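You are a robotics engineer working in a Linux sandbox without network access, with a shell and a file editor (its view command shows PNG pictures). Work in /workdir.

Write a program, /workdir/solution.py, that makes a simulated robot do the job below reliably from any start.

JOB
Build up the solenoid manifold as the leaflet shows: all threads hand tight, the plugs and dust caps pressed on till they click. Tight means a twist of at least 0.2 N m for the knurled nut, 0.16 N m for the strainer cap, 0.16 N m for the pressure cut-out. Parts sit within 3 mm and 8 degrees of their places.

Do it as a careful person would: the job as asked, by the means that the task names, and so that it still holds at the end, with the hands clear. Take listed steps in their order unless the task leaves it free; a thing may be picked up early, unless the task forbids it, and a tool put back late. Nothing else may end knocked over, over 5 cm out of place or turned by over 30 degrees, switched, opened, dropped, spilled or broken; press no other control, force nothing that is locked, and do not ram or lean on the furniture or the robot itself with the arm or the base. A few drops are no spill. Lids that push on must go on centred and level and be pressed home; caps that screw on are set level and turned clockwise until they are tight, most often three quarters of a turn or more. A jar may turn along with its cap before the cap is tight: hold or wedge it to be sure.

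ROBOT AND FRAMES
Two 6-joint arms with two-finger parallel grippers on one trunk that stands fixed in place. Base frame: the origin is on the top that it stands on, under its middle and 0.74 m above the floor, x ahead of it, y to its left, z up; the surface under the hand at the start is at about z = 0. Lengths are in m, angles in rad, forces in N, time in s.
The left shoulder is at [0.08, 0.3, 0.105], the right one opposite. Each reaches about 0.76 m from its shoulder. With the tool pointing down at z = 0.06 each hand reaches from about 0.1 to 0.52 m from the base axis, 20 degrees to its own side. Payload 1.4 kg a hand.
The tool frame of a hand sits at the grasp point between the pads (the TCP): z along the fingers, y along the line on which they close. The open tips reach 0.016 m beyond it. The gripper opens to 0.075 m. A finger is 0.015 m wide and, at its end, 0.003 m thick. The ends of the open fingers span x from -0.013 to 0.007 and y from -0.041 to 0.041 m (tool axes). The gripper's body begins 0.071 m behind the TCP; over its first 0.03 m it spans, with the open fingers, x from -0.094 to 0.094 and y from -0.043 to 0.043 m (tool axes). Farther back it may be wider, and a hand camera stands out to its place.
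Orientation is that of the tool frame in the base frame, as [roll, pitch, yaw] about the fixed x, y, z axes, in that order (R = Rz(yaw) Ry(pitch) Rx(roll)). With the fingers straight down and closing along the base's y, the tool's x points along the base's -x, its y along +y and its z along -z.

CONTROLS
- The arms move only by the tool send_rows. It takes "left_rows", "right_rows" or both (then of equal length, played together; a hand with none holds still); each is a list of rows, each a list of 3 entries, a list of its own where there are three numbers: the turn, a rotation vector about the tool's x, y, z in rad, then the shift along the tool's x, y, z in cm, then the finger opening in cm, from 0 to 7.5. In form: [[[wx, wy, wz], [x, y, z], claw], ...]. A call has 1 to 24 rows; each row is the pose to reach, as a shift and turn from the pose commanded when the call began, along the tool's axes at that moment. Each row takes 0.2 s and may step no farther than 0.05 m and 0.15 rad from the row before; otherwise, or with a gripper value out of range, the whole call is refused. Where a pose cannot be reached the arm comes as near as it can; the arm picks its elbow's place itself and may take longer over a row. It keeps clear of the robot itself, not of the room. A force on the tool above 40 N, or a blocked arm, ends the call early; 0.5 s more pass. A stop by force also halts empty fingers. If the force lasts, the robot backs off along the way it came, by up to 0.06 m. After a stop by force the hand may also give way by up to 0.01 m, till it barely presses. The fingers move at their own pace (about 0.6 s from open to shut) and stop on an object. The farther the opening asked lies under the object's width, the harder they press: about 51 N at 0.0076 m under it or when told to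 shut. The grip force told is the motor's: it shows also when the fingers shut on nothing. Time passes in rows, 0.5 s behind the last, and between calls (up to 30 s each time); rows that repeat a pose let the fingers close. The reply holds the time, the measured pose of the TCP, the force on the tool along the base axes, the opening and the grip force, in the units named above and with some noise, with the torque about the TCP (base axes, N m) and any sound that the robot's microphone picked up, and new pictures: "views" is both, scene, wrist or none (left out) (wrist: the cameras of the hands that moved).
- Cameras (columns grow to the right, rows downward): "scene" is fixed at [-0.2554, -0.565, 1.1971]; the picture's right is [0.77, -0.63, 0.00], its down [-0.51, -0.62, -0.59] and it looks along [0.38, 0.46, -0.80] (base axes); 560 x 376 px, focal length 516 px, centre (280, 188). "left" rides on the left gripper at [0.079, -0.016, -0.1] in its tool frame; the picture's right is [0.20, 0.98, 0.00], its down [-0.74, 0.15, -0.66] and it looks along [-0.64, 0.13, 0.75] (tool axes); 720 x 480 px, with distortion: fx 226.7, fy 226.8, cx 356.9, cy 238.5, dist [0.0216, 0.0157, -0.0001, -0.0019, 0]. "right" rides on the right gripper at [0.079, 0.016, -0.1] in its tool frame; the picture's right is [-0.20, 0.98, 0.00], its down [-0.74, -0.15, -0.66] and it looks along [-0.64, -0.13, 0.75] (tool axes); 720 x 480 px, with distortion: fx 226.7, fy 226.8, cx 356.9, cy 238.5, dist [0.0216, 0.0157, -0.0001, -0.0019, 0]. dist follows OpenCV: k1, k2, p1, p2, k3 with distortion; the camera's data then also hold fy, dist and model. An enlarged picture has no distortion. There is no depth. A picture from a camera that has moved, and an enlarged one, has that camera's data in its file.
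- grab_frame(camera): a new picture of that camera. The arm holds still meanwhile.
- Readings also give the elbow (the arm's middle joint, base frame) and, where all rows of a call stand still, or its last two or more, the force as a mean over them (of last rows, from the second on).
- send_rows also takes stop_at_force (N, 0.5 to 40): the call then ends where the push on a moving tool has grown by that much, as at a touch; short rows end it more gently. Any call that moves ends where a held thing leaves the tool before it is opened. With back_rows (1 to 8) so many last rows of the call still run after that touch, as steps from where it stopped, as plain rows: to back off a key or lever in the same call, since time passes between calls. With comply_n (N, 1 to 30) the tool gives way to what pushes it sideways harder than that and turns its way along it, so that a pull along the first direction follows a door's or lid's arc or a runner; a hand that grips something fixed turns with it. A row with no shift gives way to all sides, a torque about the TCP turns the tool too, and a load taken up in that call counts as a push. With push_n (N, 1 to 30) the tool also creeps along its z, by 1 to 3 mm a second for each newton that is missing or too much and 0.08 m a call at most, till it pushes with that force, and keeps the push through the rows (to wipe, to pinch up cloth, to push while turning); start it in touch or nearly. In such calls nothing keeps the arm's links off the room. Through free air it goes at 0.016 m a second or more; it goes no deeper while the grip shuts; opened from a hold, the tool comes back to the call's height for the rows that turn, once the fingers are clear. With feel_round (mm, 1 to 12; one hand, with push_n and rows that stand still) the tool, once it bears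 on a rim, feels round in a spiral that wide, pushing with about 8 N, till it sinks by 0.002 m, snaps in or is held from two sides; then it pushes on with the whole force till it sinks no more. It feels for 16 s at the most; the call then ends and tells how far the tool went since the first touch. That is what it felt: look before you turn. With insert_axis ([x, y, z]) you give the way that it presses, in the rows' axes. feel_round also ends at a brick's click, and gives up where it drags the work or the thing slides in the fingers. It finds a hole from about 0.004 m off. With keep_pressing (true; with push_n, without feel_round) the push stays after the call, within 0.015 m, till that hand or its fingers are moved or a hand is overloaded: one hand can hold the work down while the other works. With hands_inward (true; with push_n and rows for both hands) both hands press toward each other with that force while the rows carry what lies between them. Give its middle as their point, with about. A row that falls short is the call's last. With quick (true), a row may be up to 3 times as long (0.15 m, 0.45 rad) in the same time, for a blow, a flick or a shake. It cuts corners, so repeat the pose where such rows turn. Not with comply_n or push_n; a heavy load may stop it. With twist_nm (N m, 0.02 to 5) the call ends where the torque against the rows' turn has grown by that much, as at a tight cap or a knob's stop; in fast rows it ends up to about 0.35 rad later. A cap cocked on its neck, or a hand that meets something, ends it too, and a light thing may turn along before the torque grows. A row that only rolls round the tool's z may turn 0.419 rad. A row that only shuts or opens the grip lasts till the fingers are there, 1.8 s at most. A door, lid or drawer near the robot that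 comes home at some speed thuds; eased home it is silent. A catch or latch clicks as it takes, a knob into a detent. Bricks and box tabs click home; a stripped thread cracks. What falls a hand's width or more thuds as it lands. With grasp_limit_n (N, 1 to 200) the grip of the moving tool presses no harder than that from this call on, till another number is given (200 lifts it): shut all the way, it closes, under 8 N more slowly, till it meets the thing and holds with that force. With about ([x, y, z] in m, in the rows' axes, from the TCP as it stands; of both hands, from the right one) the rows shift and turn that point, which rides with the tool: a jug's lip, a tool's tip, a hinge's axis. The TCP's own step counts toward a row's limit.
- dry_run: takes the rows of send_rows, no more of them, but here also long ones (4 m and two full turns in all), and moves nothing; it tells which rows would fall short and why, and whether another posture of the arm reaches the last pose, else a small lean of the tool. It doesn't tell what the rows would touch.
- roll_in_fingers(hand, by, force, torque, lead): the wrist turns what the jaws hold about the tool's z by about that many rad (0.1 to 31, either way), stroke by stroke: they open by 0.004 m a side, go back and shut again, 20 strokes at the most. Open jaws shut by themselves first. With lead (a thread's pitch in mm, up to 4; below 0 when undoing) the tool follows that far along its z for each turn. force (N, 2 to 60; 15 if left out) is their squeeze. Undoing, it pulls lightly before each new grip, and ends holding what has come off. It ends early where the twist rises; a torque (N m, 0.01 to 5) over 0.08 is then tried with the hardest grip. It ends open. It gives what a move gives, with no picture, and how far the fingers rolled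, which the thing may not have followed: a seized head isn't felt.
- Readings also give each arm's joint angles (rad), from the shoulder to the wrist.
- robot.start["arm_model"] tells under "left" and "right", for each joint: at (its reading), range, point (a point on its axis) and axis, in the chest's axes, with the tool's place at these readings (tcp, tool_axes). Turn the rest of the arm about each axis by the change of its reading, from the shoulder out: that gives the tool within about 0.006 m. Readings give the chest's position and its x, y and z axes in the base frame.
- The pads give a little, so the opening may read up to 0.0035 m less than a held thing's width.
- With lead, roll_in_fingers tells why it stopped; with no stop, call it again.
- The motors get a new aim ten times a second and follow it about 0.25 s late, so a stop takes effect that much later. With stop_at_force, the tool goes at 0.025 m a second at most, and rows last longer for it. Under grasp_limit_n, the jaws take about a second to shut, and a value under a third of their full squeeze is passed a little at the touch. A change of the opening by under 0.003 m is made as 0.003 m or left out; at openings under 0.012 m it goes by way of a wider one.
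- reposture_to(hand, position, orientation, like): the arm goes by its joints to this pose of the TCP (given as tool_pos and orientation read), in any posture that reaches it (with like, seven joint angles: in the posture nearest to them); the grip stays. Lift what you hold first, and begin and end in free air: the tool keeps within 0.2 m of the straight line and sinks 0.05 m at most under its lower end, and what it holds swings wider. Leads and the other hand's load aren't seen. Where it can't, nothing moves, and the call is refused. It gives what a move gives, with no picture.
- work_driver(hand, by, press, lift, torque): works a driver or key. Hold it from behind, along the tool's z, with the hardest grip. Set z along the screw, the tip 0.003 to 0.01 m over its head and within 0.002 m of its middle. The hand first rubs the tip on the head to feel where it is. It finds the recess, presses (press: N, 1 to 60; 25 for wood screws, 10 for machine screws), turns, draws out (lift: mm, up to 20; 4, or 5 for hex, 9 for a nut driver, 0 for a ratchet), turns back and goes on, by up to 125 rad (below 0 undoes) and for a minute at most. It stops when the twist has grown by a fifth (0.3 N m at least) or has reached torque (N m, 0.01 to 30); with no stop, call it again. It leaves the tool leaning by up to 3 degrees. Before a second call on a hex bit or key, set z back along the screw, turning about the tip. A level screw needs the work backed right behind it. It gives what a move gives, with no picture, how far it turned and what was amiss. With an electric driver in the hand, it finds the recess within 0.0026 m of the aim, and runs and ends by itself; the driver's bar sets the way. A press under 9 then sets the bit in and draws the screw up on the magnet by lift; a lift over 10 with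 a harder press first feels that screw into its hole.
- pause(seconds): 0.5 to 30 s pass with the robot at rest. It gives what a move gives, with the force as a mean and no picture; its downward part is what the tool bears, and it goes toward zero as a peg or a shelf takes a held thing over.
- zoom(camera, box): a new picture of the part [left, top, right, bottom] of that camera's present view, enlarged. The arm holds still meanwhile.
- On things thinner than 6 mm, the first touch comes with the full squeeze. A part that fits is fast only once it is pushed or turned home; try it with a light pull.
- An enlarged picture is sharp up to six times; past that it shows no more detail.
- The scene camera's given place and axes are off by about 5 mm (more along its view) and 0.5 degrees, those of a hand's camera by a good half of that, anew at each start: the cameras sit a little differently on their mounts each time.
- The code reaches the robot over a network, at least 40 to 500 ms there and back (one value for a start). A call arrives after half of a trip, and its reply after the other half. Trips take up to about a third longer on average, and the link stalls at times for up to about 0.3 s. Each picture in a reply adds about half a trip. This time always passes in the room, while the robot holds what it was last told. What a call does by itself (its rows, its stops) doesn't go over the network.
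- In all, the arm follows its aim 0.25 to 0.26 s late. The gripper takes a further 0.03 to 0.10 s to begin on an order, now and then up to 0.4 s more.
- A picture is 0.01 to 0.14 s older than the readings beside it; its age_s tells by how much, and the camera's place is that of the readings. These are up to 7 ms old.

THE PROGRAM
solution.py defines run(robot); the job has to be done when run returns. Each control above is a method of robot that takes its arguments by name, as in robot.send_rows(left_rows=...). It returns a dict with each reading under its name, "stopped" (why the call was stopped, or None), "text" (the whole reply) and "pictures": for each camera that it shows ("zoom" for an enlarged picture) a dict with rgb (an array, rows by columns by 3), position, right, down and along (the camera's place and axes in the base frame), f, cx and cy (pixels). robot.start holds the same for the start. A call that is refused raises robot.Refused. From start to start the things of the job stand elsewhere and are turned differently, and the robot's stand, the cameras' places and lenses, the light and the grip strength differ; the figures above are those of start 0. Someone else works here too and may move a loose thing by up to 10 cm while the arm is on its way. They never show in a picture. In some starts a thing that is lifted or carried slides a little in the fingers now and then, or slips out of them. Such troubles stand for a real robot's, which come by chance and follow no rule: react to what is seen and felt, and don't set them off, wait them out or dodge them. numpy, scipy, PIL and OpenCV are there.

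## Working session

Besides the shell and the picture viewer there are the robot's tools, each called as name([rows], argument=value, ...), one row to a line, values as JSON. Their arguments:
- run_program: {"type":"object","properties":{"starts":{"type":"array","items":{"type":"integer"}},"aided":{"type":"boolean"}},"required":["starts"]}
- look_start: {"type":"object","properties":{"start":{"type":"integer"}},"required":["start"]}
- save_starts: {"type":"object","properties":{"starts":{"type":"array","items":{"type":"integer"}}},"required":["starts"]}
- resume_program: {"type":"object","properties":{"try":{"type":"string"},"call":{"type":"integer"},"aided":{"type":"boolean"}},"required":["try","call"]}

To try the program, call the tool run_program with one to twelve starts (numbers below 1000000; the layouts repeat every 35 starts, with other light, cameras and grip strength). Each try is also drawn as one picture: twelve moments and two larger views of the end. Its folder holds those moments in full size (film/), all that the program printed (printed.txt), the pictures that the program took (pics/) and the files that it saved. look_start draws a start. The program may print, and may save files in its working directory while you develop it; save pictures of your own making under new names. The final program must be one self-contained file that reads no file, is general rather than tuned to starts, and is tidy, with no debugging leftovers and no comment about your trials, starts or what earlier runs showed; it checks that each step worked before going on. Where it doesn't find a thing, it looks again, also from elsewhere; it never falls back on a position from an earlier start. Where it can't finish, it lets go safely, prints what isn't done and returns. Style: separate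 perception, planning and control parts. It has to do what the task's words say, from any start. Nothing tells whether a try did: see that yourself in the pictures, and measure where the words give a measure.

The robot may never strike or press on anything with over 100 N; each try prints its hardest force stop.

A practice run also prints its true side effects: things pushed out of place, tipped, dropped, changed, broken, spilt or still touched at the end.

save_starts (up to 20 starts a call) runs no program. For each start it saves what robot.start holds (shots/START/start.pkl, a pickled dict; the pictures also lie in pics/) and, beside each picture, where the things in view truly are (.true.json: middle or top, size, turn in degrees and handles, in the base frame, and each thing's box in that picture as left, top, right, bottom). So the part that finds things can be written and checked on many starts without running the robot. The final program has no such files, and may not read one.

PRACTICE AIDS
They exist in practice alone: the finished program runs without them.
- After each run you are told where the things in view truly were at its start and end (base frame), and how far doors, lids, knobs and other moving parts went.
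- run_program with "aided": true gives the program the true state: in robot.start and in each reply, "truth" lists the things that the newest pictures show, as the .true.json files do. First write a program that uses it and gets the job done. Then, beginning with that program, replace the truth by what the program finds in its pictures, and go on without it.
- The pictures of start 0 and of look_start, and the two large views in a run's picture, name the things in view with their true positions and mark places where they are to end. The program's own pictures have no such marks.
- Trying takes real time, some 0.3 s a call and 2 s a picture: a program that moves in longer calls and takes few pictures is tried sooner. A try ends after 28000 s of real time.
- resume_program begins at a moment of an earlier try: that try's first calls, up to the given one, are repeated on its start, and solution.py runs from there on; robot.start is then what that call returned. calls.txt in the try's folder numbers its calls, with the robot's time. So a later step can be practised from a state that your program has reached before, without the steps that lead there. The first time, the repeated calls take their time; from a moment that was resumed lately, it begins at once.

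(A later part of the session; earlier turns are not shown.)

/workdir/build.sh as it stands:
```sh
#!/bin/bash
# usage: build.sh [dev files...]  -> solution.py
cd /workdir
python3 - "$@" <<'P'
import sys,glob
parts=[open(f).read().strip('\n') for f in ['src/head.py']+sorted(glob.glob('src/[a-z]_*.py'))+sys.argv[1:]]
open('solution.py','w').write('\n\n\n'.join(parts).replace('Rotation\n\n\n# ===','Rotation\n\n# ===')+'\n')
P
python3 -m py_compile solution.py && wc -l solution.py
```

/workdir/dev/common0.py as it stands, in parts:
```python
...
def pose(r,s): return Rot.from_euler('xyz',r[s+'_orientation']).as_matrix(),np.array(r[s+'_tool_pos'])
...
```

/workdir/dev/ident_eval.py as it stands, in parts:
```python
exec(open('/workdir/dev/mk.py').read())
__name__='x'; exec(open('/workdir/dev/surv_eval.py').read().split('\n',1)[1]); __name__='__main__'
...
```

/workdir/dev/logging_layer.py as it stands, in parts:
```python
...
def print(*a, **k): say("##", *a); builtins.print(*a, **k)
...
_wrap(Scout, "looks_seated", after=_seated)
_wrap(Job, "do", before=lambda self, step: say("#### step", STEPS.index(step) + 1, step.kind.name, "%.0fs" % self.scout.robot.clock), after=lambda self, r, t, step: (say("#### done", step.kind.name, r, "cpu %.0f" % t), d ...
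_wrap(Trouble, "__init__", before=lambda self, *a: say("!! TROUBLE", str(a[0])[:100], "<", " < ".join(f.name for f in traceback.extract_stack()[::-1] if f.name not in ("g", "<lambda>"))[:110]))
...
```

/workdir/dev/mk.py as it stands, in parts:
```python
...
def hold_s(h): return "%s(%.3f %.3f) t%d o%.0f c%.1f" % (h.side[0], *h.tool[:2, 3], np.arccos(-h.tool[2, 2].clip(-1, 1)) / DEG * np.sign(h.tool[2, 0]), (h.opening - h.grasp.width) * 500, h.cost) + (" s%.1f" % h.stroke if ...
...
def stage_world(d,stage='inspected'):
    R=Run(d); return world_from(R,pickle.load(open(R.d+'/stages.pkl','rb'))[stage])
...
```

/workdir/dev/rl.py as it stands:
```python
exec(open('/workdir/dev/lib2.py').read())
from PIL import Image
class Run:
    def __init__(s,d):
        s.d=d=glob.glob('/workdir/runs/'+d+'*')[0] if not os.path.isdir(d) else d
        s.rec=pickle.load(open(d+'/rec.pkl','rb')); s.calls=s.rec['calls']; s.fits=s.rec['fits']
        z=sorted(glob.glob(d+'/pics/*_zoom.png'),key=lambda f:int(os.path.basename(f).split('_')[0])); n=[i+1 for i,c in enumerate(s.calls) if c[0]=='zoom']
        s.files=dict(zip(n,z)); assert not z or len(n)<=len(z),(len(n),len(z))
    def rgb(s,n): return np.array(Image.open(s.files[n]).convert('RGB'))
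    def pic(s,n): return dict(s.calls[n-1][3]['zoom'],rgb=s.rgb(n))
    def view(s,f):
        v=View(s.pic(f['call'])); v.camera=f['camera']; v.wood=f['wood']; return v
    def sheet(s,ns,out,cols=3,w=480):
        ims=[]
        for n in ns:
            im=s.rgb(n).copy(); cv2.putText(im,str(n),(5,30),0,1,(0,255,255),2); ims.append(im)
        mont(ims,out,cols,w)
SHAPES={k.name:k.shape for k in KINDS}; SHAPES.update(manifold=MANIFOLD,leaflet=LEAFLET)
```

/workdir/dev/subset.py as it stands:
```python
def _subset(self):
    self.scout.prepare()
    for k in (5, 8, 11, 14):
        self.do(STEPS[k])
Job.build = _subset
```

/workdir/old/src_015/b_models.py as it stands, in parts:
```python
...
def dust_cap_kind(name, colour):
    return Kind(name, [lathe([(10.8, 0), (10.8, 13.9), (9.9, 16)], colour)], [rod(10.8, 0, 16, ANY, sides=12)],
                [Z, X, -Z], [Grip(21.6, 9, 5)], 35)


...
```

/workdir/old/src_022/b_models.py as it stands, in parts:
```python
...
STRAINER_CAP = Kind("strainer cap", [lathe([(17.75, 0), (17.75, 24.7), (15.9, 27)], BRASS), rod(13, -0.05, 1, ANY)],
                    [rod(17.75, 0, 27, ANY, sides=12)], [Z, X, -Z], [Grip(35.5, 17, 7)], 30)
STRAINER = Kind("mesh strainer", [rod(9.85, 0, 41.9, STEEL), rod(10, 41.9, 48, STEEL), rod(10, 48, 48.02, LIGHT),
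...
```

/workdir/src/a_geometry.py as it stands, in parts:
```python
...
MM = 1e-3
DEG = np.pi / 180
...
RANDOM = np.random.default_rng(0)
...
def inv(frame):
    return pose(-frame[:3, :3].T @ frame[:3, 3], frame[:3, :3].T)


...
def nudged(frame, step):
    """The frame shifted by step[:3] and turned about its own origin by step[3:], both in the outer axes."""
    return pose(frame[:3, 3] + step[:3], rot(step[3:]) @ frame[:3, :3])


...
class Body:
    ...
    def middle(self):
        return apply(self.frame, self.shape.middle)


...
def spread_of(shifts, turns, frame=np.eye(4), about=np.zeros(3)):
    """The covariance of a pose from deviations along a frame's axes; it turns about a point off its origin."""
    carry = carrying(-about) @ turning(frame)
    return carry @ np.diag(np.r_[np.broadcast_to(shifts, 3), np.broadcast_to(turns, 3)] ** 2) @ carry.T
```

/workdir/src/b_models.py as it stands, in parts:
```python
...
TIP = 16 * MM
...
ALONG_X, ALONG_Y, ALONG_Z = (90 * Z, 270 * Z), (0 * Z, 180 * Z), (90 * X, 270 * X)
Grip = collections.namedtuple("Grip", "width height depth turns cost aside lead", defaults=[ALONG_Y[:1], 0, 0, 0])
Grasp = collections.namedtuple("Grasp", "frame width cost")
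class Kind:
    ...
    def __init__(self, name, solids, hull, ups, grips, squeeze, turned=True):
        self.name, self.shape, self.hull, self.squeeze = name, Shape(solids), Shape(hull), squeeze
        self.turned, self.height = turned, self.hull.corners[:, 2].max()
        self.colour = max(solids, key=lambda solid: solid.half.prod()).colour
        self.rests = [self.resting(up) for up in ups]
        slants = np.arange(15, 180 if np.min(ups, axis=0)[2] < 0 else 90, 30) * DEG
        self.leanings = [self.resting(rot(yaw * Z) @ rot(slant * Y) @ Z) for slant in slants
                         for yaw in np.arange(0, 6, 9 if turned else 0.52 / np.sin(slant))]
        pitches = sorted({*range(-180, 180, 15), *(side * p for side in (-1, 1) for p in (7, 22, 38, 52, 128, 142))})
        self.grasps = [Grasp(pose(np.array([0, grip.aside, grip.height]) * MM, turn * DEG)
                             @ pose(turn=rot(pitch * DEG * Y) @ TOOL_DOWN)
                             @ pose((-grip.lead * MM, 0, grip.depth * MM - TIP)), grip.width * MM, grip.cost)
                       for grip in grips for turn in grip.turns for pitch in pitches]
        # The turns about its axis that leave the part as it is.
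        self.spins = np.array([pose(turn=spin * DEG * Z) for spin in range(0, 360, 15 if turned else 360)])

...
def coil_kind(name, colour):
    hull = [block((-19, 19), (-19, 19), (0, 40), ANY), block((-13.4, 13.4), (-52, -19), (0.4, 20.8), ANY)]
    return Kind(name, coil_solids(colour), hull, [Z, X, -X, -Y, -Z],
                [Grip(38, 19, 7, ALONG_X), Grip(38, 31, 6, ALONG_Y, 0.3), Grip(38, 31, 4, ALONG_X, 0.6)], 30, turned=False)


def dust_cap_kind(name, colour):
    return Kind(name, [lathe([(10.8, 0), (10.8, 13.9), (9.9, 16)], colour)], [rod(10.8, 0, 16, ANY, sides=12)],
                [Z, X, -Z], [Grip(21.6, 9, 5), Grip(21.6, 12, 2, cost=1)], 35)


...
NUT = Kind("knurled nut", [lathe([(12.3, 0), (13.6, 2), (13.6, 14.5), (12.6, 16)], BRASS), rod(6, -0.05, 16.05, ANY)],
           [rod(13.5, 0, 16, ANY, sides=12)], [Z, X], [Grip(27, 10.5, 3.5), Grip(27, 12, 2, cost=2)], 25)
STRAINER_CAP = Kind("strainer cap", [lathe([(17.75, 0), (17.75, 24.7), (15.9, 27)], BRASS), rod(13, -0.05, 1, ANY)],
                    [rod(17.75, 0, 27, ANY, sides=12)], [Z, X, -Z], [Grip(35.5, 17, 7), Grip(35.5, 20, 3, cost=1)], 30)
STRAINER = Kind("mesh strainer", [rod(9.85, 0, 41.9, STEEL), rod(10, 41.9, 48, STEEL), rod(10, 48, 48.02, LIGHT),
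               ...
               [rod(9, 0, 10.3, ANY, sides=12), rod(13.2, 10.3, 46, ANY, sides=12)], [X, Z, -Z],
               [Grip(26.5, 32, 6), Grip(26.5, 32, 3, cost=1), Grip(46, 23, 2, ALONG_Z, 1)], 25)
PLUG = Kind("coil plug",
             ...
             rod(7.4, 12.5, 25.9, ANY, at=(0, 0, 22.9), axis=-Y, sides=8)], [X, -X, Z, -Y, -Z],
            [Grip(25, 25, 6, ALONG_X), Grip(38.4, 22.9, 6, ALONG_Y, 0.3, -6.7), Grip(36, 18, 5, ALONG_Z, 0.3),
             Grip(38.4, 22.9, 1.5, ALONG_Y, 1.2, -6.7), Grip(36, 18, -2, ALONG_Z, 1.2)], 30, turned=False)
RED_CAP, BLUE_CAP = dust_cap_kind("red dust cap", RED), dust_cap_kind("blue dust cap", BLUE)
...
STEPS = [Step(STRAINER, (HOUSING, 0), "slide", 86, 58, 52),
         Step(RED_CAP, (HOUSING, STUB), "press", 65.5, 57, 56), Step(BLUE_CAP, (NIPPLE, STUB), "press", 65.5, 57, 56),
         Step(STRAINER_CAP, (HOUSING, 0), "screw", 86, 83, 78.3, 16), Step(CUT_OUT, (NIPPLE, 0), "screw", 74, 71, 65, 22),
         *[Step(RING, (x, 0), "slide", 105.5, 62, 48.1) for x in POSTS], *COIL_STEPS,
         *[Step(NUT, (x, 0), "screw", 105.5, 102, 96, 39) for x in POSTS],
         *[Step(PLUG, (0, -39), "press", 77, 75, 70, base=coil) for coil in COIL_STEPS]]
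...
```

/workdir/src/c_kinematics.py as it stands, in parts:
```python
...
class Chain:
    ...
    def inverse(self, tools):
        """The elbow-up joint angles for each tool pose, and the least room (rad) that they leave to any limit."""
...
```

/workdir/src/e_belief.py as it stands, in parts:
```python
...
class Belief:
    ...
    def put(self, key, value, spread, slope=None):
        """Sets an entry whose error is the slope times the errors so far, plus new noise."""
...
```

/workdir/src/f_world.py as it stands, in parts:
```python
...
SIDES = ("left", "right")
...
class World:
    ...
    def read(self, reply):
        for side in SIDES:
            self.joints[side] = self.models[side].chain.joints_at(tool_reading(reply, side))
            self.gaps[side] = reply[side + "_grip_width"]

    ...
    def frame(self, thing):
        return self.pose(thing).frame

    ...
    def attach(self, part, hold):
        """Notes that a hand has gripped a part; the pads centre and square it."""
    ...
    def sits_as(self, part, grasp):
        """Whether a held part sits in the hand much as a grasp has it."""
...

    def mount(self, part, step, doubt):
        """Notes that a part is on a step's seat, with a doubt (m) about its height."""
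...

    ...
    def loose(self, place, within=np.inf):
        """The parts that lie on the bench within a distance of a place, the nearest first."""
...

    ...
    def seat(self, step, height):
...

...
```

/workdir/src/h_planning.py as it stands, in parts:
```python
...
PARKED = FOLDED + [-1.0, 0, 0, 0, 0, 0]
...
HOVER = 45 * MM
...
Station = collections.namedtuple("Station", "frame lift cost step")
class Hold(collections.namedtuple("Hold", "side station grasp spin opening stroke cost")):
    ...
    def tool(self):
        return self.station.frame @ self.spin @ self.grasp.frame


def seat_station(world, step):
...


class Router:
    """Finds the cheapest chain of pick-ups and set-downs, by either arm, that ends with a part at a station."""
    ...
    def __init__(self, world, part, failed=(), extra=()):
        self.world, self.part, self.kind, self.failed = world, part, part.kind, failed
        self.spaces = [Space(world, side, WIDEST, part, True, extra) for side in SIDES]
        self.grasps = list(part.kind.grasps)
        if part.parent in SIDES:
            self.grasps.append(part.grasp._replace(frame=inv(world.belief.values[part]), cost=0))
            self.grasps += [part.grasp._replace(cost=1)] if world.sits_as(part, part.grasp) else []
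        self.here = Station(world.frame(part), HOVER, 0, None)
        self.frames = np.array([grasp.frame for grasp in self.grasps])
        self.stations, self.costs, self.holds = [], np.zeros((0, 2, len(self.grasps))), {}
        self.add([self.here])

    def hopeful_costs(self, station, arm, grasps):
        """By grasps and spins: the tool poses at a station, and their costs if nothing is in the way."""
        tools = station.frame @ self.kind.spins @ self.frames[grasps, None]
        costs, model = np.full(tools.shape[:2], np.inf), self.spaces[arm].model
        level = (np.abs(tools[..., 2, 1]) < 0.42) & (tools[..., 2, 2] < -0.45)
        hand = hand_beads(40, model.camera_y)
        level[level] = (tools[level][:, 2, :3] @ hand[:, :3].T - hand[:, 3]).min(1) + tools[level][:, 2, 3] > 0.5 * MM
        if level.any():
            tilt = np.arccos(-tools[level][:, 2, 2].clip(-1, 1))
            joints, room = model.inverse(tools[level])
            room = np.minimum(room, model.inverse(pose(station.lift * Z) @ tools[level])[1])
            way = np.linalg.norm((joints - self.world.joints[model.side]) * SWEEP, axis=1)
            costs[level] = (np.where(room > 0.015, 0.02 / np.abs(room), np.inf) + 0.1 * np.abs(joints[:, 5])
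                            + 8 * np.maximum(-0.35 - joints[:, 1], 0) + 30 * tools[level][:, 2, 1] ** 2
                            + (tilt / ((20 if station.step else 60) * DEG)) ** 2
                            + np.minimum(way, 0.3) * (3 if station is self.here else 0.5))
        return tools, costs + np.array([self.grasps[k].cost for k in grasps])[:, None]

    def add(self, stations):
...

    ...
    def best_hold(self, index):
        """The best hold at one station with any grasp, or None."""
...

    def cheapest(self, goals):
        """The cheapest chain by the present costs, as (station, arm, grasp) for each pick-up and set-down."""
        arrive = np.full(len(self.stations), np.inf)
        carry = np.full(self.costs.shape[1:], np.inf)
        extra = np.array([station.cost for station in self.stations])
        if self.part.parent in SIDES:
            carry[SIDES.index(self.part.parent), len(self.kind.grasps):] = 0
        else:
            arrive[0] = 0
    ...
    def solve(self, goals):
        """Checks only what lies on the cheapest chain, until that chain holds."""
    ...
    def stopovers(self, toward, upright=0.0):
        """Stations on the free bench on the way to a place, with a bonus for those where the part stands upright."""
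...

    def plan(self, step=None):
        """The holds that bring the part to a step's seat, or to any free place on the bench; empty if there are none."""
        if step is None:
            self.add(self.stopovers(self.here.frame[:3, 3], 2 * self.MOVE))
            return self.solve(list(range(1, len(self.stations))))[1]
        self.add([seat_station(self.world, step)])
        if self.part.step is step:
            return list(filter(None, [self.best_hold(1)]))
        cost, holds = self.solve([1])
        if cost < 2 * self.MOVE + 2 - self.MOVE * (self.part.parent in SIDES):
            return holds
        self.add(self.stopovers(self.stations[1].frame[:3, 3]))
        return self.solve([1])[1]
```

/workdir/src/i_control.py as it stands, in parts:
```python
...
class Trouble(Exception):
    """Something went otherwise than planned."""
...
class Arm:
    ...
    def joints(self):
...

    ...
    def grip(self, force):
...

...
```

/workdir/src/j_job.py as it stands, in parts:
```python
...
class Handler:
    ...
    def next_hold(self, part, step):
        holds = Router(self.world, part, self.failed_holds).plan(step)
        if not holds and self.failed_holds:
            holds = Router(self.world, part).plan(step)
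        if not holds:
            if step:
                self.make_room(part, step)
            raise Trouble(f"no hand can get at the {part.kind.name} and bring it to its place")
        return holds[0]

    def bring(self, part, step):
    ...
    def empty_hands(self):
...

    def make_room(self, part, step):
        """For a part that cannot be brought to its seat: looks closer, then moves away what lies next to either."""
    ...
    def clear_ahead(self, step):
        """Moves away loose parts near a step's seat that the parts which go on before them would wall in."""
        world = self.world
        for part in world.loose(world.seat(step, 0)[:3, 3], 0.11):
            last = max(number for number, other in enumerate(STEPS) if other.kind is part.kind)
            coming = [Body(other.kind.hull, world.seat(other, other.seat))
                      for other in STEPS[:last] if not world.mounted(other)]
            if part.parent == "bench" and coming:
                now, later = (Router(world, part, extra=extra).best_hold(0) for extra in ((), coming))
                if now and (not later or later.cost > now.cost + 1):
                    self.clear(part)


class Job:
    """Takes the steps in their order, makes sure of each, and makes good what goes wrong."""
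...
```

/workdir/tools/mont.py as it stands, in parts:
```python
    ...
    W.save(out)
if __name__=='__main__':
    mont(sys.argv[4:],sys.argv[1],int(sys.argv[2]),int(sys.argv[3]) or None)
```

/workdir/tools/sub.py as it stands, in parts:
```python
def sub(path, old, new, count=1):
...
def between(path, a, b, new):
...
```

View /tmp/cases.png

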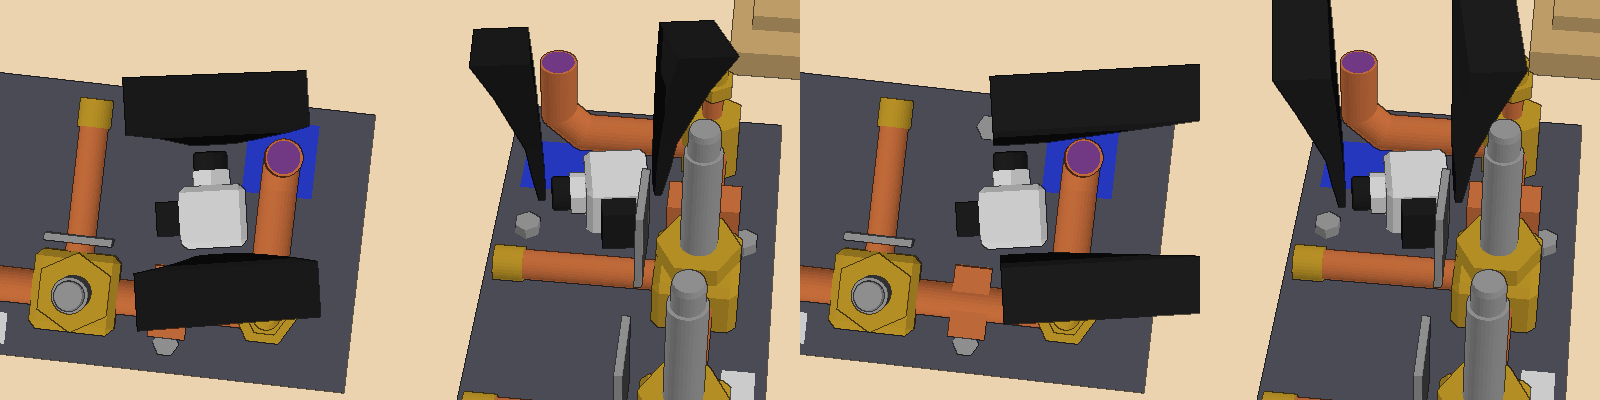

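```bash
cd /workdir && python3 - <<'E'
import sys; sys.path.insert(0,'tools')
from sub import *
p='src/b_models.py'
sub(p,', Grip(38, 31, 4, ALONG_X, 0.6)]',', Grip(38, 31, 5, ALONG_X, 0.6)]')
sub(p,'[Grip(21.6, 9, 5), Grip(21.6, 12, 2, cost=1)], 35)','[Grip(21.6, 9, 5)], 35)')
sub(p,'[Grip(27, 10.5, 3.5), Grip(27, 12, 2, cost=2)], 25)','[Grip(27, 10.5, 3.5)], 25)')
sub(p,'[Grip(35.5, 17, 7), Grip(35.5, 20, 3, cost=1)], 30)','[Grip(35.5, 17, 7)], 30)')
sub(p,'[Grip(26.5, 32, 6), Grip(26.5, 32, 3, cost=1), Grip(46, 23, 2, ALONG_Z, 1)], 25)','[Grip(26.5, 32, 6), Grip(46, 23, 5, ALONG_Z, 1)], 25)')
sub(p,'''[Grip(25, 25, 6, ALONG_X), Grip(38.4, 22.9, 6, ALONG_Y, 0.3, -6.7), Grip(36, 18, 5, ALONG_Z, 0.3),
             Grip(38.4, 22.9, 1.5, ALONG_Y, 1.2, -6.7), Grip(36, 18, -2, ALONG_Z, 1.2)], 30, turned=False)''',
'''[Grip(25, 25, 6, ALONG_X), Grip(38.4, 22.9, 6, ALONG_Y, 0.3, -6.7), Grip(36, 18, 4, ALONG_Z, 0.3)], 30,
            turned=False)''')
sub(p,'''        pitches = sorted({*range(-180, 180, 15), *(side * p for side in (-1, 1) for p in (7, 22, 38, 52, 128, 142))})
''','')
sub(p,'for grip in grips for turn in grip.turns for pitch in pitches]','for grip in grips for turn in grip.turns for pitch in np.arange(-180, 180, 7.5)]')
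p='src/h_planning.py'
sub(p,'''        self.grasps = list(part.kind.grasps)
        if part.parent in SIDES:
            self.grasps.append(part.grasp._replace(frame=inv(world.belief.values[part]), cost=0))
            self.grasps += [part.grasp._replace(cost=1)] if world.sits_as(part, part.grasp) else []
        self.here = Station(world.frame(part), HOVER, 0, None)
        self.frames = np.array([grasp.frame for grasp in self.grasps])
        self.stations, self.costs, self.holds = [], np.zeros((0, 2, len(self.grasps))), {}
        self.add([self.here])
''','''        self.here, grasps = Station(world.frame(part), HOVER, 0, None), list(part.kind.grasps)
        if part.parent in SIDES:
            grasps.append(part.grasp._replace(frame=inv(world.belief.values[part]), cost=0))
            grasps += [part.grasp._replace(cost=1)] if world.sits_as(part, part.grasp) else []
        self.begin(grasps)

    def begin(self, grasps):
        self.grasps, self.frames = grasps, np.array([grasp.frame for grasp in grasps])
        self.stations, self.costs, self.holds = [], np.zeros((0, 2, len(grasps))), {}
        self.add([self.here])
''')
sub(p,'''    def cheapest(self, goals):''','''    def pick_up(self):
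        """The best hold where the part lies, or None; if need be, one that is shallow, off centre or askew."""
        self.begin(self.kind.grasps)
        hopeful, hold = np.flatnonzero(np.isfinite(self.costs[0]).any(0)), self.best_hold(0)
        if hold or not len(hopeful):
            return hold
        most = np.array([4 * MM, 0, min(6 * MM, self.kind.height / 4), 12 * DEG, 5 * DEG, 15 * DEG])
        tip, square, askew = pose(TIP * Z), [], []
        for k in RANDOM.choice(hopeful, 60 if self.kind.turned else 900):
            shares, grasp = RANDOM.uniform([-1, 0, -1, -1, -1, -1], [1, 0, 0, 1, 1, 1]), self.grasps[k]
            for grasps, way in ((square, shares * most * (1, 0, 1, 0, 1, 0)), (askew, shares * most)):
                grasps.append(Grasp(grasp.frame @ nudged(tip, way) @ inv(tip), grasp.width, 0.3 * shares @ shares))
        self.begin(askew)
        if hold := self.best_hold(0):
            grasp = next(grasp for grasp, other in zip(square, askew) if other is hold.grasp)
            return hold._replace(grasp=grasp, spin=hold.spin @ hold.grasp.frame @ inv(grasp.frame))
        return None

    def cheapest(self, goals):''')
p='src/j_job.py'
sub(p,'''        holds = Router(self.world, part, self.failed_holds).plan(step)
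        if not holds and self.failed_holds:
            holds = Router(self.world, part).plan(step)
        if not holds:
            if step:
                self.make_room(part, step)
            raise Trouble(f"no hand can get at the {part.kind.name} and bring it to its place")
        return holds[0]
''','''        holds = Router(self.world, part, self.failed_holds).plan(step)
        if not holds and self.failed_holds:
            holds = Router(self.world, part).plan(step)
        if not holds:
            if step:
                self.make_room(part, step)
            raise Trouble(f"no hand can get at the {part.kind.name} and bring it to its place")
        return holds[0]
''')
sub(p,'''                now, later = (Router(world, part, extra=extra).best_hold(0) for extra in ((), coming))
''','''                now, later = Router(world, part).pick_up(), Router(world, part, extra=coming).best_hold(0)
''')
p='src/h_planning.py'
between(p,'    def plan(self, step=None):','        return self.solve([1])[1]','''    def plan(self, step=None):
        """The holds that bring the part to a step's seat, or to any free place on the bench; empty if there are none."""
        if self.part.parent == "bench" and not self.best_hold(0):
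            return list(filter(None, [self.pick_up()]))
        if step is None:
            self.add(self.stopovers(self.here.frame[:3, 3], 2 * self.MOVE))
            return self.solve(list(range(1, len(self.stations))))[1]
        self.add([seat_station(self.world, step)])
        if self.part.step is step:
            return list(filter(None, [self.best_hold(1)]))
        cost, holds = self.solve([1])
        if cost < 2 * self.MOVE + 2 - self.MOVE * (self.part.parent in SIDES):
            return holds
        self.add(self.stopovers(self.stations[1].frame[:3, 3]))
''')
E
cat tools/sub.py; tail -22 src/h_planning.py
```

```text
def sub(path, old, new, count=1):
    s=open(path).read(); assert s.count(old)>=1,(path,old); assert count!=1 or s.count(old)==1,("ambiguous",path,old); open(path,'w').write(s.replace(old,new) if count!=1 else s.replace(old,new,1))
def between(path, a, b, new):
    s=open(path).read(); i=s.index(a); j=s.index(b,i) if b else len(s); open(path,'w').write(s[:i]+new+s[j:])
            apart = 0.045 if abs(spots[k, 1]) < 0.08 else 0.08
            if free[k] > 0.015 and all(np.linalg.norm(spots[k] - spots[other]) > apart for other in chosen):
                chosen.append(k)
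        chosen = sorted(chosen, key=lambda k: costs[k] - 0.5 * (abs(spots[k, 1]) < 0.08))[:14]
        return [Station(frame, HOVER, costs[k] + upright * (frame[2, 2] < 0.9), None) for k in chosen
                for frame in resting_frames(self.kind, spots[k] * (1, 1, 0), self.kind.rests, 30)]

    def plan(self, step=None):
        """The holds that bring the part to a step's seat, or to any free place on the bench; empty if there are none."""
        if self.part.parent == "bench" and not self.best_hold(0):
            return list(filter(None, [self.pick_up()]))
        if step is None:
            self.add(self.stopovers(self.here.frame[:3, 3], 2 * self.MOVE))
            return self.solve(list(range(1, len(self.stations))))[1]
        self.add([seat_station(self.world, step)])
        if self.part.step is step:
            return list(filter(None, [self.best_hold(1)]))
        cost, holds = self.solve([1])
        if cost < 2 * self.MOVE + 2 - self.MOVE * (self.part.parent in SIDES):
            return holds
        self.add(self.stopovers(self.stations[1].frame[:3, 3]))
        return self.solve([1])[1]
```

```bash
cd /workdir && cat > dev/plan_sim.py <<'E'
exec(open('/workdir/dev/mk.py').read())
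def carry_out(w,p,step):
    done=[]
    for _ in range(12):
        H=Router(w,p).plan(step)
        if not H: return done,False
        if p.parent=='bench' and len(H)==1:
            h=H[0]; w.joints[h.side]=w.models[h.side].inverse(h.tool[None])[0][0]; w.attach(p,h); done.append('IMPRO '+hold_s(h)); continue
        done+=map(hold_s,H)
        w.mount(p,step,1*MM) if step else w.put(p,'bench',H[-1].station.frame,spread_of(1*MM,0.5*DEG))
        for side in SIDES: w.joints[side]=PARKED.copy()
        return done,True
class FakeHandler(Handler):
    def __init__(s,w): s.world=w; s.failed_holds=[]; s.log=[]
    def clear(s,part):
        done,ok=carry_out(s.world,part,None); s.log.append('clear %s: %s %s'%(part.kind.name,' | '.join(done),'' if ok else 'FAILED'))
def simulate(d,verbose=False):
    w=stage_world(d)
    for side in SIDES: w.joints[side]=PARKED.copy()
    h=FakeHandler(w); out=[]; moves=0; t0=time.time()
    for n,step in enumerate(STEPS,1):
        h.log=[]; h.clear_ahead(step); out+=['  %d %s'%(n,l) for l in h.log]; moves+=len(h.log)
        parts=[p for p in w.loose(w.seat(step,0)[:3,3]) if p.kind is step.kind]
        if not parts: continue
        p=parts[0]; done,ok=carry_out(w,p,step); moves+=len(done)//2
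        if not ok:
            r=Router(w,p); r.add([seat_station(w,step)])
            out.append('  %d %s NO PLAN at %s %s pick %s seat %s'%(n,p.kind.name,(w.middle(p)*1000).round(),done,(lambda x:x and hold_s(x))(r.best_hold(0)),(lambda x:x and hold_s(x))(r.best_hold(1))))
        elif verbose or len(done)>6 or 'IMPRO' in done[0] or max(float(x.split(' c')[1].split()[0]) for x in done)>3.5: out.append('  %d %s %s'%(n,p.kind.name,' | '.join(done)))
        w.mount(p,step,1*MM)
    print(os.path.basename(d),'moves',moves,'cpu %.0f'%(time.time()-t0),*['\n'+o for o in out],flush=True)
if __name__=='__main__':
    v='-v' in sys.argv
    for d in sys.argv[1:]:
        if d!='-v': simulate(d,v)
E
(python3 dev/plan_sim.py runs/021_start0 runs/024_start{1,2,3,7,8,9} > /tmp/a.txt 2>&1 &  python3 dev/plan_sim.py runs/024_start{10,11,12,13,14,15} > /tmp/b.txt 2>&1; wait); cat /tmp/a.txt /tmp/b.txt | cut -c1-260
```

```text
021_start0 moves 26 cpu 59 
  3 clear coil plug: IMPRO r(0.360 0.034) t-25 o3 c3.8 | r(0.386 -0.129) t-25 o9 c0.5 
024_start1 moves 27 cpu 21 
  3 blue dust cap r(0.130 -0.246) t15 o3 c4.0 | r(0.375 -0.060) t14 o4 c1.4 
  9 blue coil l(0.580 0.514) t-37 o9 c1.4 | l(0.342 0.171) t-37 o4 c4.2
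024_start2 moves 27 cpu 14
024_start3 moves 21 cpu 10 
  14 knurled nut r(0.275 -0.289) t-30 o9 c1.4 | r(0.334 0.139) t-30 o4 c3.8 s1.2
024_start7 moves 26 cpu 28 
  3 clear coil plug: r(0.455 -0.259) t-7 o9 c1.3 | r(0.464 -0.354) t-7 o9 c0.7  
  12 knurled nut IMPRO r(0.150 -0.278) t18 o3 c3.3 | r(0.208 -0.209) t16 o9 c0.4 | r(0.205 -0.207) t-7 o9 c0.3 | r(0.320 -0.064) t-7 o4 c1.1 s2.7 
  15 coil plug r(0.222 -0.327) t37 o3 c3.7 | r(0.169 -0.067) t-52 o9 c1.4 | r(0.171 -0.057) t0 o9 c0.3 | r(0.281 -0.068) t0 o4 c0.9
024_start8 moves 25 cpu 19 
  1 mesh strainer l(0.575 0.210) t30 o9 c1.5 | l(0.332 0.092) t29 o4 c4.1
024_start9 moves 26 cpu 28
024_start10 moves 27 cpu 16 
  5 clear coil plug: r(0.300 -0.202) t0 o9 c1.4 | r(0.242 -0.312) t0 o9 c0.6 
024_start11 moves 27 cpu 28
024_start12 moves 26 cpu 33 
  3 clear coil plug: l(0.454 0.075) t-7 o9 c1.4 | l(0.242 0.154) t-7 o9 c0.6  
  14 knurled nut l(0.480 -0.099) t-37 o9 c1.5 | l(0.375 0.195) t-37 o4 c4.4 s2.7
024_start13 moves 28 cpu 26 
  1 clear coil plug: l(0.391 0.334) t-29 o3 c3.4 | l(0.387 0.397) t-29 o9 c0.9  
  5 clear coil plug: l(0.301 0.185) t-37 o5 c2.3 | l(0.228 0.256) t-37 o9 c1.2 
024_start14 moves 24 cpu 34
024_start15 moves 24 cpu 17
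```

```bash
cd /workdir && python3 - <<'E'
import sys; sys.path.insert(0,'tools')
from sub import *
sub('src/h_planning.py','(tilt / ((20 if station.step else 60) * DEG)) ** 2','(tilt / ((15 if station.step else 60) * DEG)) ** 2')
open('dev/subset.py','a').write('''
def _finish(self):
    self.handler.empty_hands()
Job.finish = _finish
''')
E
./build.sh dev/logging_layer.py dev/subset.py
```

```text
2541 solution.py
```

run_program(starts=[0,2,8,13], aided=true)

```text
start 0: the program ran to its end; ended at 1037 s after 558 calls; force stops 0; side effects: none; picture: runs/026_start0/film.png
truly, at the start (base frame, m): seal ring middle [0.221, 0.168, 0.004], turned 94.0 degrees; valve coil middle [0.174, 0.244, 0.02], turned -83.0 degrees; seal ring middle [0.328, 0.429, 0.004], turned 26.0 degrees; valve coil middle [0.252, 0.263, 0.02], turned 174.0 degrees; seal ring middle [0.377, 0.496, 0.004], turned 117.0 degrees; valve coil middle [0.451, 0.272, 0.02], turned -176.0 degrees; mesh strainer middle [0.502, 0.408, 0.024], turned 157.0 degrees; knurled nut middle [0.087, 0.135, 0.008], turned 127.0 degrees; coil plug middle [0.244, 0.093, 0.013], turned -1.0 degrees; knurled nut middle [0.145, 0.039, 0.008], turned -115.0 degrees; coil plug middle [0.357, 0.045, 0.021], turned 24.0 degrees; knurled nut middle [0.457, 0.031, 0.008], turned 108.0 degrees; coil plug middle [0.181, -0.092, 0.013], turned 8.0 degrees; strainer cap middle [0.275, 0.642, 0.014], turned -152.0 degrees; pressure cut-out middle [0.227, -0.3, 0.013], turned -18.0 degrees; dust cap middle [0.458, 0.095, 0.008], turned -158.0 degrees
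truly, at the end (base frame, m): valve coil middle [0.321, 0.241, 0.076], turned -97.0 degrees; seal ring middle [0.328, 0.429, 0.004], turned 26.0 degrees; valve coil middle [0.252, 0.263, 0.02], turned 174.0 degrees; seal ring middle [0.377, 0.496, 0.004], turned 117.0 degrees; valve coil middle [0.451, 0.272, 0.02], turned -176.0 degrees; knurled nut middle [0.087, 0.135, 0.008], turned 127.0 degrees; coil plug middle [0.293, 0.244, 0.086], turned -97.0 degrees; knurled nut middle [0.145, 0.039, 0.008], turned -115.0 degrees; coil plug middle [0.357, 0.045, 0.021], turned 24.0 degrees; knurled nut middle [0.338, 0.239, 0.104], turned 145.0 degrees; coil plug middle [0.181, -0.092, 0.013], turned 8.0 degrees; strainer cap middle [0.275, 0.642, 0.014], turned -152.0 degrees; pressure cut-out middle [0.227, -0.3, 0.013], turned -18.0 degrees; dust cap middle [0.458, 0.095, 0.008], turned -158.0 degrees; dust cap middle [-0.011, -0.108, 0.008], turned 52.0 degrees; leaflet middle [0.614, 0.136, 0.133], turned -98.0 degrees
end 1036s cpu 220

start 2: the program ran to its end; ended at 664 s after 373 calls; force stops 0; side effects: none; picture: runs/026_start2/film.png
truly, at the start (base frame, m): seal ring middle [0.233, 0.61, 0.004], turned -48.0 degrees; valve coil middle [0.295, 0.448, 0.02], turned 114.0 degrees; seal ring middle [0.558, 0.517, 0.004], turned 151.0 degrees; valve coil middle [0.15, 0.525, 0.02], turned 3.0 degrees; seal ring middle [0.328, 0.585, 0.004], turned -102.0 degrees; valve coil middle [0.2, 0.368, 0.02], turned -135.0 degrees; mesh strainer middle [0.611, 0.567, 0.024], turned 114.0 degrees; knurled nut middle [0.14, -0.125, 0.008], turned -72.0 degrees; coil plug middle [0.269, 0.009, 0.013], turned -157.0 degrees; knurled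 nut middle [0.227, 0.178, 0.008], turned 137.0 degrees; coil plug middle [0.245, -0.174, 0.013], turned 155.0 degrees; knurled nut middle [0.407, -0.074, 0.008], turned 119.0 degrees; coil plug middle [0.405, -0.248, 0.013], turned -47.0 degrees; strainer cap middle [0.293, 0.314, 0.014], turned 75.0 degrees; pressure cut-out middle [0.231, 0.248, 0.013], turned -81.0 degrees; dust cap middle [0.59, -0.128, 0.008], turned -147.0 degrees
truly, at the end (base frame, m): seal ring middle [0.233, 0.61, 0.004], turned -48.0 degrees; valve coil middle [0.353, 0.295, 0.076], turned -95.0 degrees; valve coil middle [0.15, 0.525, 0.02], turned 3.0 degrees; seal ring middle [0.328, 0.585, 0.004], turned -102.0 degrees; mesh strainer middle [0.611, 0.567, 0.024], turned 114.0 degrees; knurled nut middle [0.14, -0.125, 0.008], turned -72.0 degrees; coil plug middle [0.325, 0.298, 0.087], turned -95.0 degrees; knurled nut middle [0.369, 0.294, 0.104], turned -124.0 degrees; coil plug middle [0.245, -0.174, 0.013], turned 155.0 degrees; knurled nut middle [0.407, -0.074, 0.008], turned 119.0 degrees; coil plug middle [0.405, -0.248, 0.013], turned -47.0 degrees; strainer cap middle [0.293, 0.314, 0.014], turned 75.0 degrees; pressure cut-out middle [0.231, 0.248, 0.013], turned -81.0 degrees; dust cap middle [0.59, -0.128, 0.008], turned -147.0 degrees; dust cap middle [0.157, -0.024, 0.008], turned -82.0 degrees; leaflet middle [0.642, 0.247, 0.133], turned -98.0 degrees
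end 664s cpu 84

start 8: the program ran to its end; ended at 865 s after 517 calls; force stops 0; side effects: none; picture: runs/026_start8/film.png
truly, at the start (base frame, m): seal ring middle [0.313, 0.324, 0.004], turned 5.0 degrees; valve coil middle [0.236, 0.032, 0.02], turned 149.0 degrees; seal ring middle [0.126, 0.159, 0.004], turned -172.0 degrees; valve coil middle [0.399, 0.198, 0.02], turned -169.0 degrees; seal ring middle [0.205, 0.103, 0.004], turned 122.0 degrees; valve coil middle [0.307, 0.184, 0.02], turned 72.0 degrees; knurled nut middle [0.239, -0.07, 0.008], turned -127.0 degrees; coil plug middle [0.402, -0.261, 0.021], turned 62.0 degrees; knurled nut middle [0.221, -0.446, 0.008], turned 28.0 degrees; coil plug middle [0.454, -0.505, 0.013], turned 135.0 degrees; knurled nut middle [0.591, -0.374, 0.008], turned 80.0 degrees; coil plug middle [0.278, -0.296, 0.013], turned 51.0 degrees; strainer cap middle [0.435, 0.286, 0.014], turned -136.0 degrees; pressure cut-out middle [0.237, -0.218, 0.013], turned 106.0 degrees; dust cap middle [0.448, -0.279, 0.008], turned -12.0 degrees; dust cap middle [0.266, -0.35, 0.008], turned 179.0 degrees
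truly, at the end (base frame, m): seal ring middle [0.313, 0.324, 0.004], turned 5.0 degrees; valve coil middle [0.32, 0.013, 0.076], turned -87.0 degrees; valve coil middle [0.399, 0.198, 0.02], turned -169.0 degrees; valve coil middle [0.307, 0.184, 0.02], turned 72.0 degrees; mesh strainer middle [0.577, 0.206, 0.024], turned 163.0 degrees; knurled nut middle [0.336, 0.014, 0.104], turned -80.0 degrees; coil plug middle [0.292, 0.012, 0.088], turned -86.0 degrees; knurled nut middle [0.221, -0.446, 0.008], turned 28.0 degrees; coil plug middle [0.454, -0.505, 0.013], turned 135.0 degrees; knurled nut middle [0.591, -0.374, 0.008], turned 80.0 degrees; coil plug middle [0.278, -0.296, 0.013], turned 51.0 degrees; strainer cap middle [0.435, 0.286, 0.014], turned -136.0 degrees; pressure cut-out middle [0.237, -0.218, 0.013], turned 106.0 degrees; dust cap middle [0.266, -0.35, 0.008], turned 179.0 degrees; leaflet middle [0.582, -0.044, 0.133], turned -88.0 degrees; plug holder middle [0.359, -0.375, 0.011], turned -89.0 degrees
end 865s cpu 168

start 13: the program ran to its end; ended at 1190 s after 589 calls; force stops 0; side effects: none; picture: runs/026_start13/film.png
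truly, at the start (base frame, m): valve coil middle [0.508, 0.222, 0.02], turned 151.0 degrees; seal ring middle [0.328, 0.371, 0.004], turned -149.0 degrees; valve coil middle [0.507, 0.617, 0.02], turned 132.0 degrees; seal ring middle [0.253, 0.574, 0.004], turned 44.0 degrees; valve coil middle [0.475, 0.504, 0.02], turned 42.0 degrees; mesh strainer middle [0.528, 0.69, 0.024], turned -124.0 degrees; knurled nut middle [0.041, -0.092, 0.008], turned -47.0 degrees; coil plug middle [0.399, 0.331, 0.016], turned 168.0 degrees; knurled nut middle [0.126, 0.003, 0.008], turned -49.0 degrees; coil plug middle [0.3, 0.184, 0.014], turned 143.0 degrees; knurled nut middle [0.281, -0.047, 0.008], turned -33.0 degrees; coil plug middle [0.132, -0.112, 0.013], turned -121.0 degrees; strainer cap middle [0.348, 0.463, 0.014], turned -61.0 degrees; pressure cut-out middle [0.316, 0.022, 0.013], turned -40.0 degrees; dust cap middle [0.352, -0.055, 0.008], turned -15.0 degrees; dust cap middle [0.258, 0.293, 0.008], turned 140.0 degrees
truly, at the end (base frame, m): valve coil middle [0.421, 0.312, 0.076], turned -122.0 degrees; seal ring middle [0.435, 0.304, 0.052], turned -17.0 degrees; valve coil middle [0.507, 0.617, 0.02], turned 132.0 degrees; seal ring middle [0.253, 0.574, 0.004], turned 44.0 degrees; valve coil middle [0.475, 0.504, 0.02], turned 42.0 degrees; mesh strainer middle [0.528, 0.69, 0.024], turned -124.0 degrees; knurled nut middle [0.041, -0.092, 0.008], turned -47.0 degrees; coil plug middle [0.397, 0.327, 0.087], turned -122.0 degrees; knurled nut middle [0.126, 0.003, 0.008], turned -49.0 degrees; coil plug middle [0.3, 0.184, 0.014], turned 143.0 degrees; knurled nut middle [0.435, 0.304, 0.104], turned 123.0 degrees; coil plug middle [0.132, -0.112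, 0.013], turned -121.0 degrees; strainer cap middle [0.348, 0.463, 0.014], turned -61.0 degrees; pressure cut-out middle [0.316, 0.022, 0.013], turned -40.0 degrees; dust cap middle [0.352, -0.055, 0.008], turned -15.0 degrees; dust cap middle [0.258, 0.293, 0.008], turned 140.0 degrees
end 1189s cpu 173
```

```bash
cd /workdir; for s in 0 2 8 13; do echo "--- $s"; grep "#### done\|#### step\|TROUBLE\|SEATED\|== clear\|== make\|snap\|thud\|crack" runs/026_start$s/log.txt | grep -v "torque" | sed 's/TRUTH.*; /TRUTH /; s/< _subset.*//' | cut -c1-170; done
```

```text
--- 0
#### step 6 seal ring 45s
  SEATED seal ring True [-71.9  -0.1  49.2] [-0.5 -0.   0. ] sd 1.2 TRUTH seal ring [0.338, 0.239, 0.052] y130.0 t0 [0.048, 0.056]
#### done seal ring True cpu 5
#### step 9 blue coil 125s
  SEATED blue coil True [-72.1  -0.   56.3] [ 0.5 -0.1 -0.1] sd 1.2 TRUTH valve coil [0.321, 0.241, 0.076] y-97.0 t0 [0.056, 0.096]
#### done blue coil True cpu 5
#### step 12 knurled nut 172s
!! TROUBLE the knurled nut is no longer between the fingers < regrip < screw < fit_on < do 
  SEATED knurled nut True [-71.8  -0.5  97.3] [ 1.2  0.5 -0. ] sd 0.9 TRUTH knurled nut [0.338, 0.239, 0.104] y145.0 t0 [0.096, 0.112]
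#### done knurled nut True cpu 7
#### step 15 coil plug 562s
!! TROUBLE the coil plug is not where it was < inspect < bring < do 
!! TROUBLE the coil plug is not where it was < inspect < bring < do 
[554 1033s] send l 4  gap 0.0 g 23.3 F [-0.5, -0.4, 21.7] T [-0.03, 0.05, 0.01]  heard: snap
  SEATED coil plug True [-72.4 -39.   69.1] [-0.1  0.  -0.6] sd 1.0 TRUTH coil plug [0.293, 0.244, 0.086] y-97.0 t2 [0.067, 0.105]
#### done coil plug True cpu 172
--- 2
#### step 6 seal ring 61s
!! TROUBLE the seal ring catches on its seat < lower < fit_on < do 
  SEATED seal ring True [-71.9   0.   48.9] [-0.5  0.1  0. ] sd 1.7 TRUTH seal ring [0.369, 0.294, 0.052] y-93.0 t0 [0.048, 0.056]
#### done seal ring True cpu 11
#### step 9 blue coil 196s
  SEATED blue coil True [-72.1  -0.1  55.3] [ 0.3 -0.3 -0.2] sd 1.1 TRUTH seal ring [0.369, 0.294, 0.052] y-93.0 t0 [0.048, 0.056]
#### done blue coil True cpu 5
#### step 12 knurled nut 245s
  SEATED knurled nut True [-71.7  -0.5  97.5] [ 1.1  0.7 -0. ] sd 1.0 TRUTH knurled nut [0.369, 0.294, 0.104] y-125.0 t0 [0.096, 0.112]
#### done knurled nut True cpu 7
#### step 15 coil plug 473s
  SEATED coil plug True [-71.7 -38.8  70.9] [-0.7  1.5 -1.2] sd 1.0 TRUTH coil plug [0.325, 0.297, 0.088] y-95.0 t7 [0.068, 0.109]
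[369 660s] send l 4  gap 0.0 g 20.4 F [-2.7, 0.5, 23.7] T [-0.04, 0.36, 0.02]  heard: snap
  SEATED coil plug True [-72.2 -39.1  69.9] [-0.2  0.1 -0.7] sd 1.0 TRUTH coil plug [0.325, 0.298, 0.087] y-95.0 t4 [0.068, 0.106]
#### done coil plug True cpu 28
--- 8
#### step 6 seal ring 135s
!! TROUBLE the seal ring catches on its seat < lower < fit_on < do 
  SEATED seal ring True [-71.9   0.2  48.8] [ 0.2 -0.   0. ] sd 1.2 TRUTH seal ring [0.336, 0.014, 0.052] y19.0 t0 [0.048, 0.056]
#### done seal ring True cpu 6
#### step 9 blue coil 223s
  SEATED blue coil True [-71.9   0.   55.6] [0.3 0.2 0.4] sd 1.0 TRUTH seal ring [0.336, 0.014, 0.052] y19.0 t0 [0.048, 0.056]
#### done blue coil True cpu 4
#### step 12 knurled nut 273s
!! TROUBLE the knurled nut catches on its seat < lower < fit_on < do 
  SEATED knurled nut True [-71.9  -0.3  95.9] [1.4 0.3 0. ] sd 0.7 TRUTH knurled nut [0.336, 0.014, 0.104] y-80.0 t0 [0.096, 0.112]
#### done knurled nut True cpu 7
#### step 15 coil plug 569s
!! TROUBLE the coil plug is not where it was < inspect < bring < do 
  SEATED coil plug True [-71.6 -38.7  71.1] [-1.1 -0.4  0.1] sd 1.0 TRUTH coil plug [0.292, 0.012, 0.088] y-87.0 t6 [0.068, 0.108]
  SEATED coil plug True [-71.6 -38.9  70.7] [-0.9 -0.4  0.1] sd 0.9 TRUTH coil plug [0.292, 0.012, 0.088] y-87.0 t6 [0.068, 0.108]
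  SEATED coil plug True [-71.7 -39.   70.1] [-0.6 -0.8  0.2] sd 0.9 TRUTH coil plug [0.292, 0.012, 0.088] y-86.0 t6 [0.067, 0.108]
#### done coil plug False cpu 71
--- 13
#### step 6 seal ring 161s
== clear coil plug [399.  332.8  15.4] 161s
!! TROUBLE the seal ring catches on its seat < lower < fit_on < do 
!! TROUBLE the seal ring catches on its seat < lower < fit_on < do 
== clear seal ring [434.3 304.9 116. ] 330s
!! TROUBLE no hand can get at the seal ring and bring it to its place < next_hold < bring < clear < empty_hands < do 
!! TROUBLE no hand can get at the seal ring and bring it to its place < next_hold < bring < clear < empty_hands < do 
!! TROUBLE no hand can get at the seal ring and bring it to its place < next_hold < bring < clear < empty_hands < do 
!! TROUBLE no hand can get at the seal ring and bring it to its place < next_hold < bring < clear < empty_hands < do 
!! TROUBLE no hand can get at the seal ring and bring it to its place < next_hold < bring < clear < empty_hands < do 
!! TROUBLE no hand can get at the seal ring and bring it to its place < next_hold < bring < clear < empty_hands < do 
!! TROUBLE the seal ring catches on its seat < lower < fit_on < do 
!! TROUBLE the seal ring catches on its seat < lower < fit_on < do 
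== clear seal ring [434.3 306.3 115. ] 416s
!! TROUBLE no hand can get at the seal ring and bring it to its place < next_hold < bring < clear < empty_hands < do 
!! TROUBLE no hand can get at the seal ring and bring it to its place < next_hold < bring < clear < empty_hands < do 
!! TROUBLE no hand can get at the seal ring and bring it to its place < next_hold < bring < clear < empty_hands < do 
!! TROUBLE no hand can get at the seal ring and bring it to its place < next_hold < bring < clear < empty_hands < do 
!! TROUBLE no hand can get at the seal ring and bring it to its place < next_hold < bring < clear < empty_hands < do 
!! TROUBLE no hand can get at the seal ring and bring it to its place < next_hold < bring < clear < empty_hands < do 
!! TROUBLE the seal ring catches on its seat < lower < fit_on < do 
!! TROUBLE the seal ring catches on its seat < lower < fit_on < do 
== clear seal ring [433.7 306.4 116.8] 499s
!! TROUBLE no hand can get at the seal ring and bring it to its place < next_hold < bring < clear < empty_hands < do 
!! TROUBLE no hand can get at the seal ring and bring it to its place < next_hold < bring < clear < empty_hands < do 
!! TROUBLE no hand can get at the seal ring and bring it to its place < next_hold < bring < clear < empty_hands < do 
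!! TROUBLE no hand can get at the seal ring and bring it to its place < next_hold < bring < clear < empty_hands < do 
!! TROUBLE no hand can get at the seal ring and bring it to its place < next_hold < bring < clear < empty_hands < do 
!! TROUBLE no hand can get at the seal ring and bring it to its place < next_hold < bring < clear < empty_hands < do 
!! TROUBLE the seal ring catches on its seat < lower < fit_on < do 
!! TROUBLE the seal ring catches on its seat < lower < fit_on < do 
== clear seal ring [433.7 306.1 115.5] 607s
!! TROUBLE no hand can get at the seal ring and bring it to its place < next_hold < bring < clear < empty_hands < do 
!! TROUBLE no hand can get at the seal ring and bring it to its place < next_hold < bring < clear < empty_hands < do 
!! TROUBLE no hand can get at the seal ring and bring it to its place < next_hold < bring < clear < empty_hands < do 
!! TROUBLE no hand can get at the seal ring and bring it to its place < next_hold < bring < clear < empty_hands < do 
!! TROUBLE no hand can get at the seal ring and bring it to its place < next_hold < bring < clear < empty_hands < do 
!! TROUBLE no hand can get at the seal ring and bring it to its place < next_hold < bring < clear < empty_hands < do 
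  SEATED seal ring True [-72.    0.3  48.9] [-0.4  0.1 -0. ] sd 1.5 TRUTH seal ring [0.435, 0.304, 0.052] y-17.0 t0 [0.048, 0.056]
#### done seal ring True cpu 68
#### step 9 blue coil 651s
  SEATED blue coil True [-72.2   0.2  56.1] [ 0.1  0.1 -0.1] sd 1.0 TRUTH seal ring [0.435, 0.304, 0.052] y-17.0 t0 [0.048, 0.056]
#### done blue coil True cpu 6
#### step 12 knurled nut 707s
  SEATED knurled nut True [-71.8  -0.3  96.6] [1.3 0.4 0. ] sd 0.8 TRUTH knurled nut [0.435, 0.304, 0.104] y123.0 t0 [0.096, 0.112]
#### done knurled nut True cpu 7
#### step 15 coil plug 977s
  SEATED coil plug True [-71.8 -38.9  70.6] [-0.7  0.6 -0.1] sd 1.0 TRUTH coil plug [0.397, 0.327, 0.088] y-122.0 t6 [0.068, 0.108]
[586 1186s] send l 5  gap 0.0 g 37.7 F [-3.6, 1.5, -3.3] T [-0.01, -0.02, -0.04]  heard: snap
  SEATED coil plug True [-71.9 -38.9  70.2] [-0.6  0.  -0.2] sd 1.0 TRUTH coil plug [0.397, 0.327, 0.087] y-122.0 t5 [0.067, 0.107]
#### done coil plug True cpu 24
```

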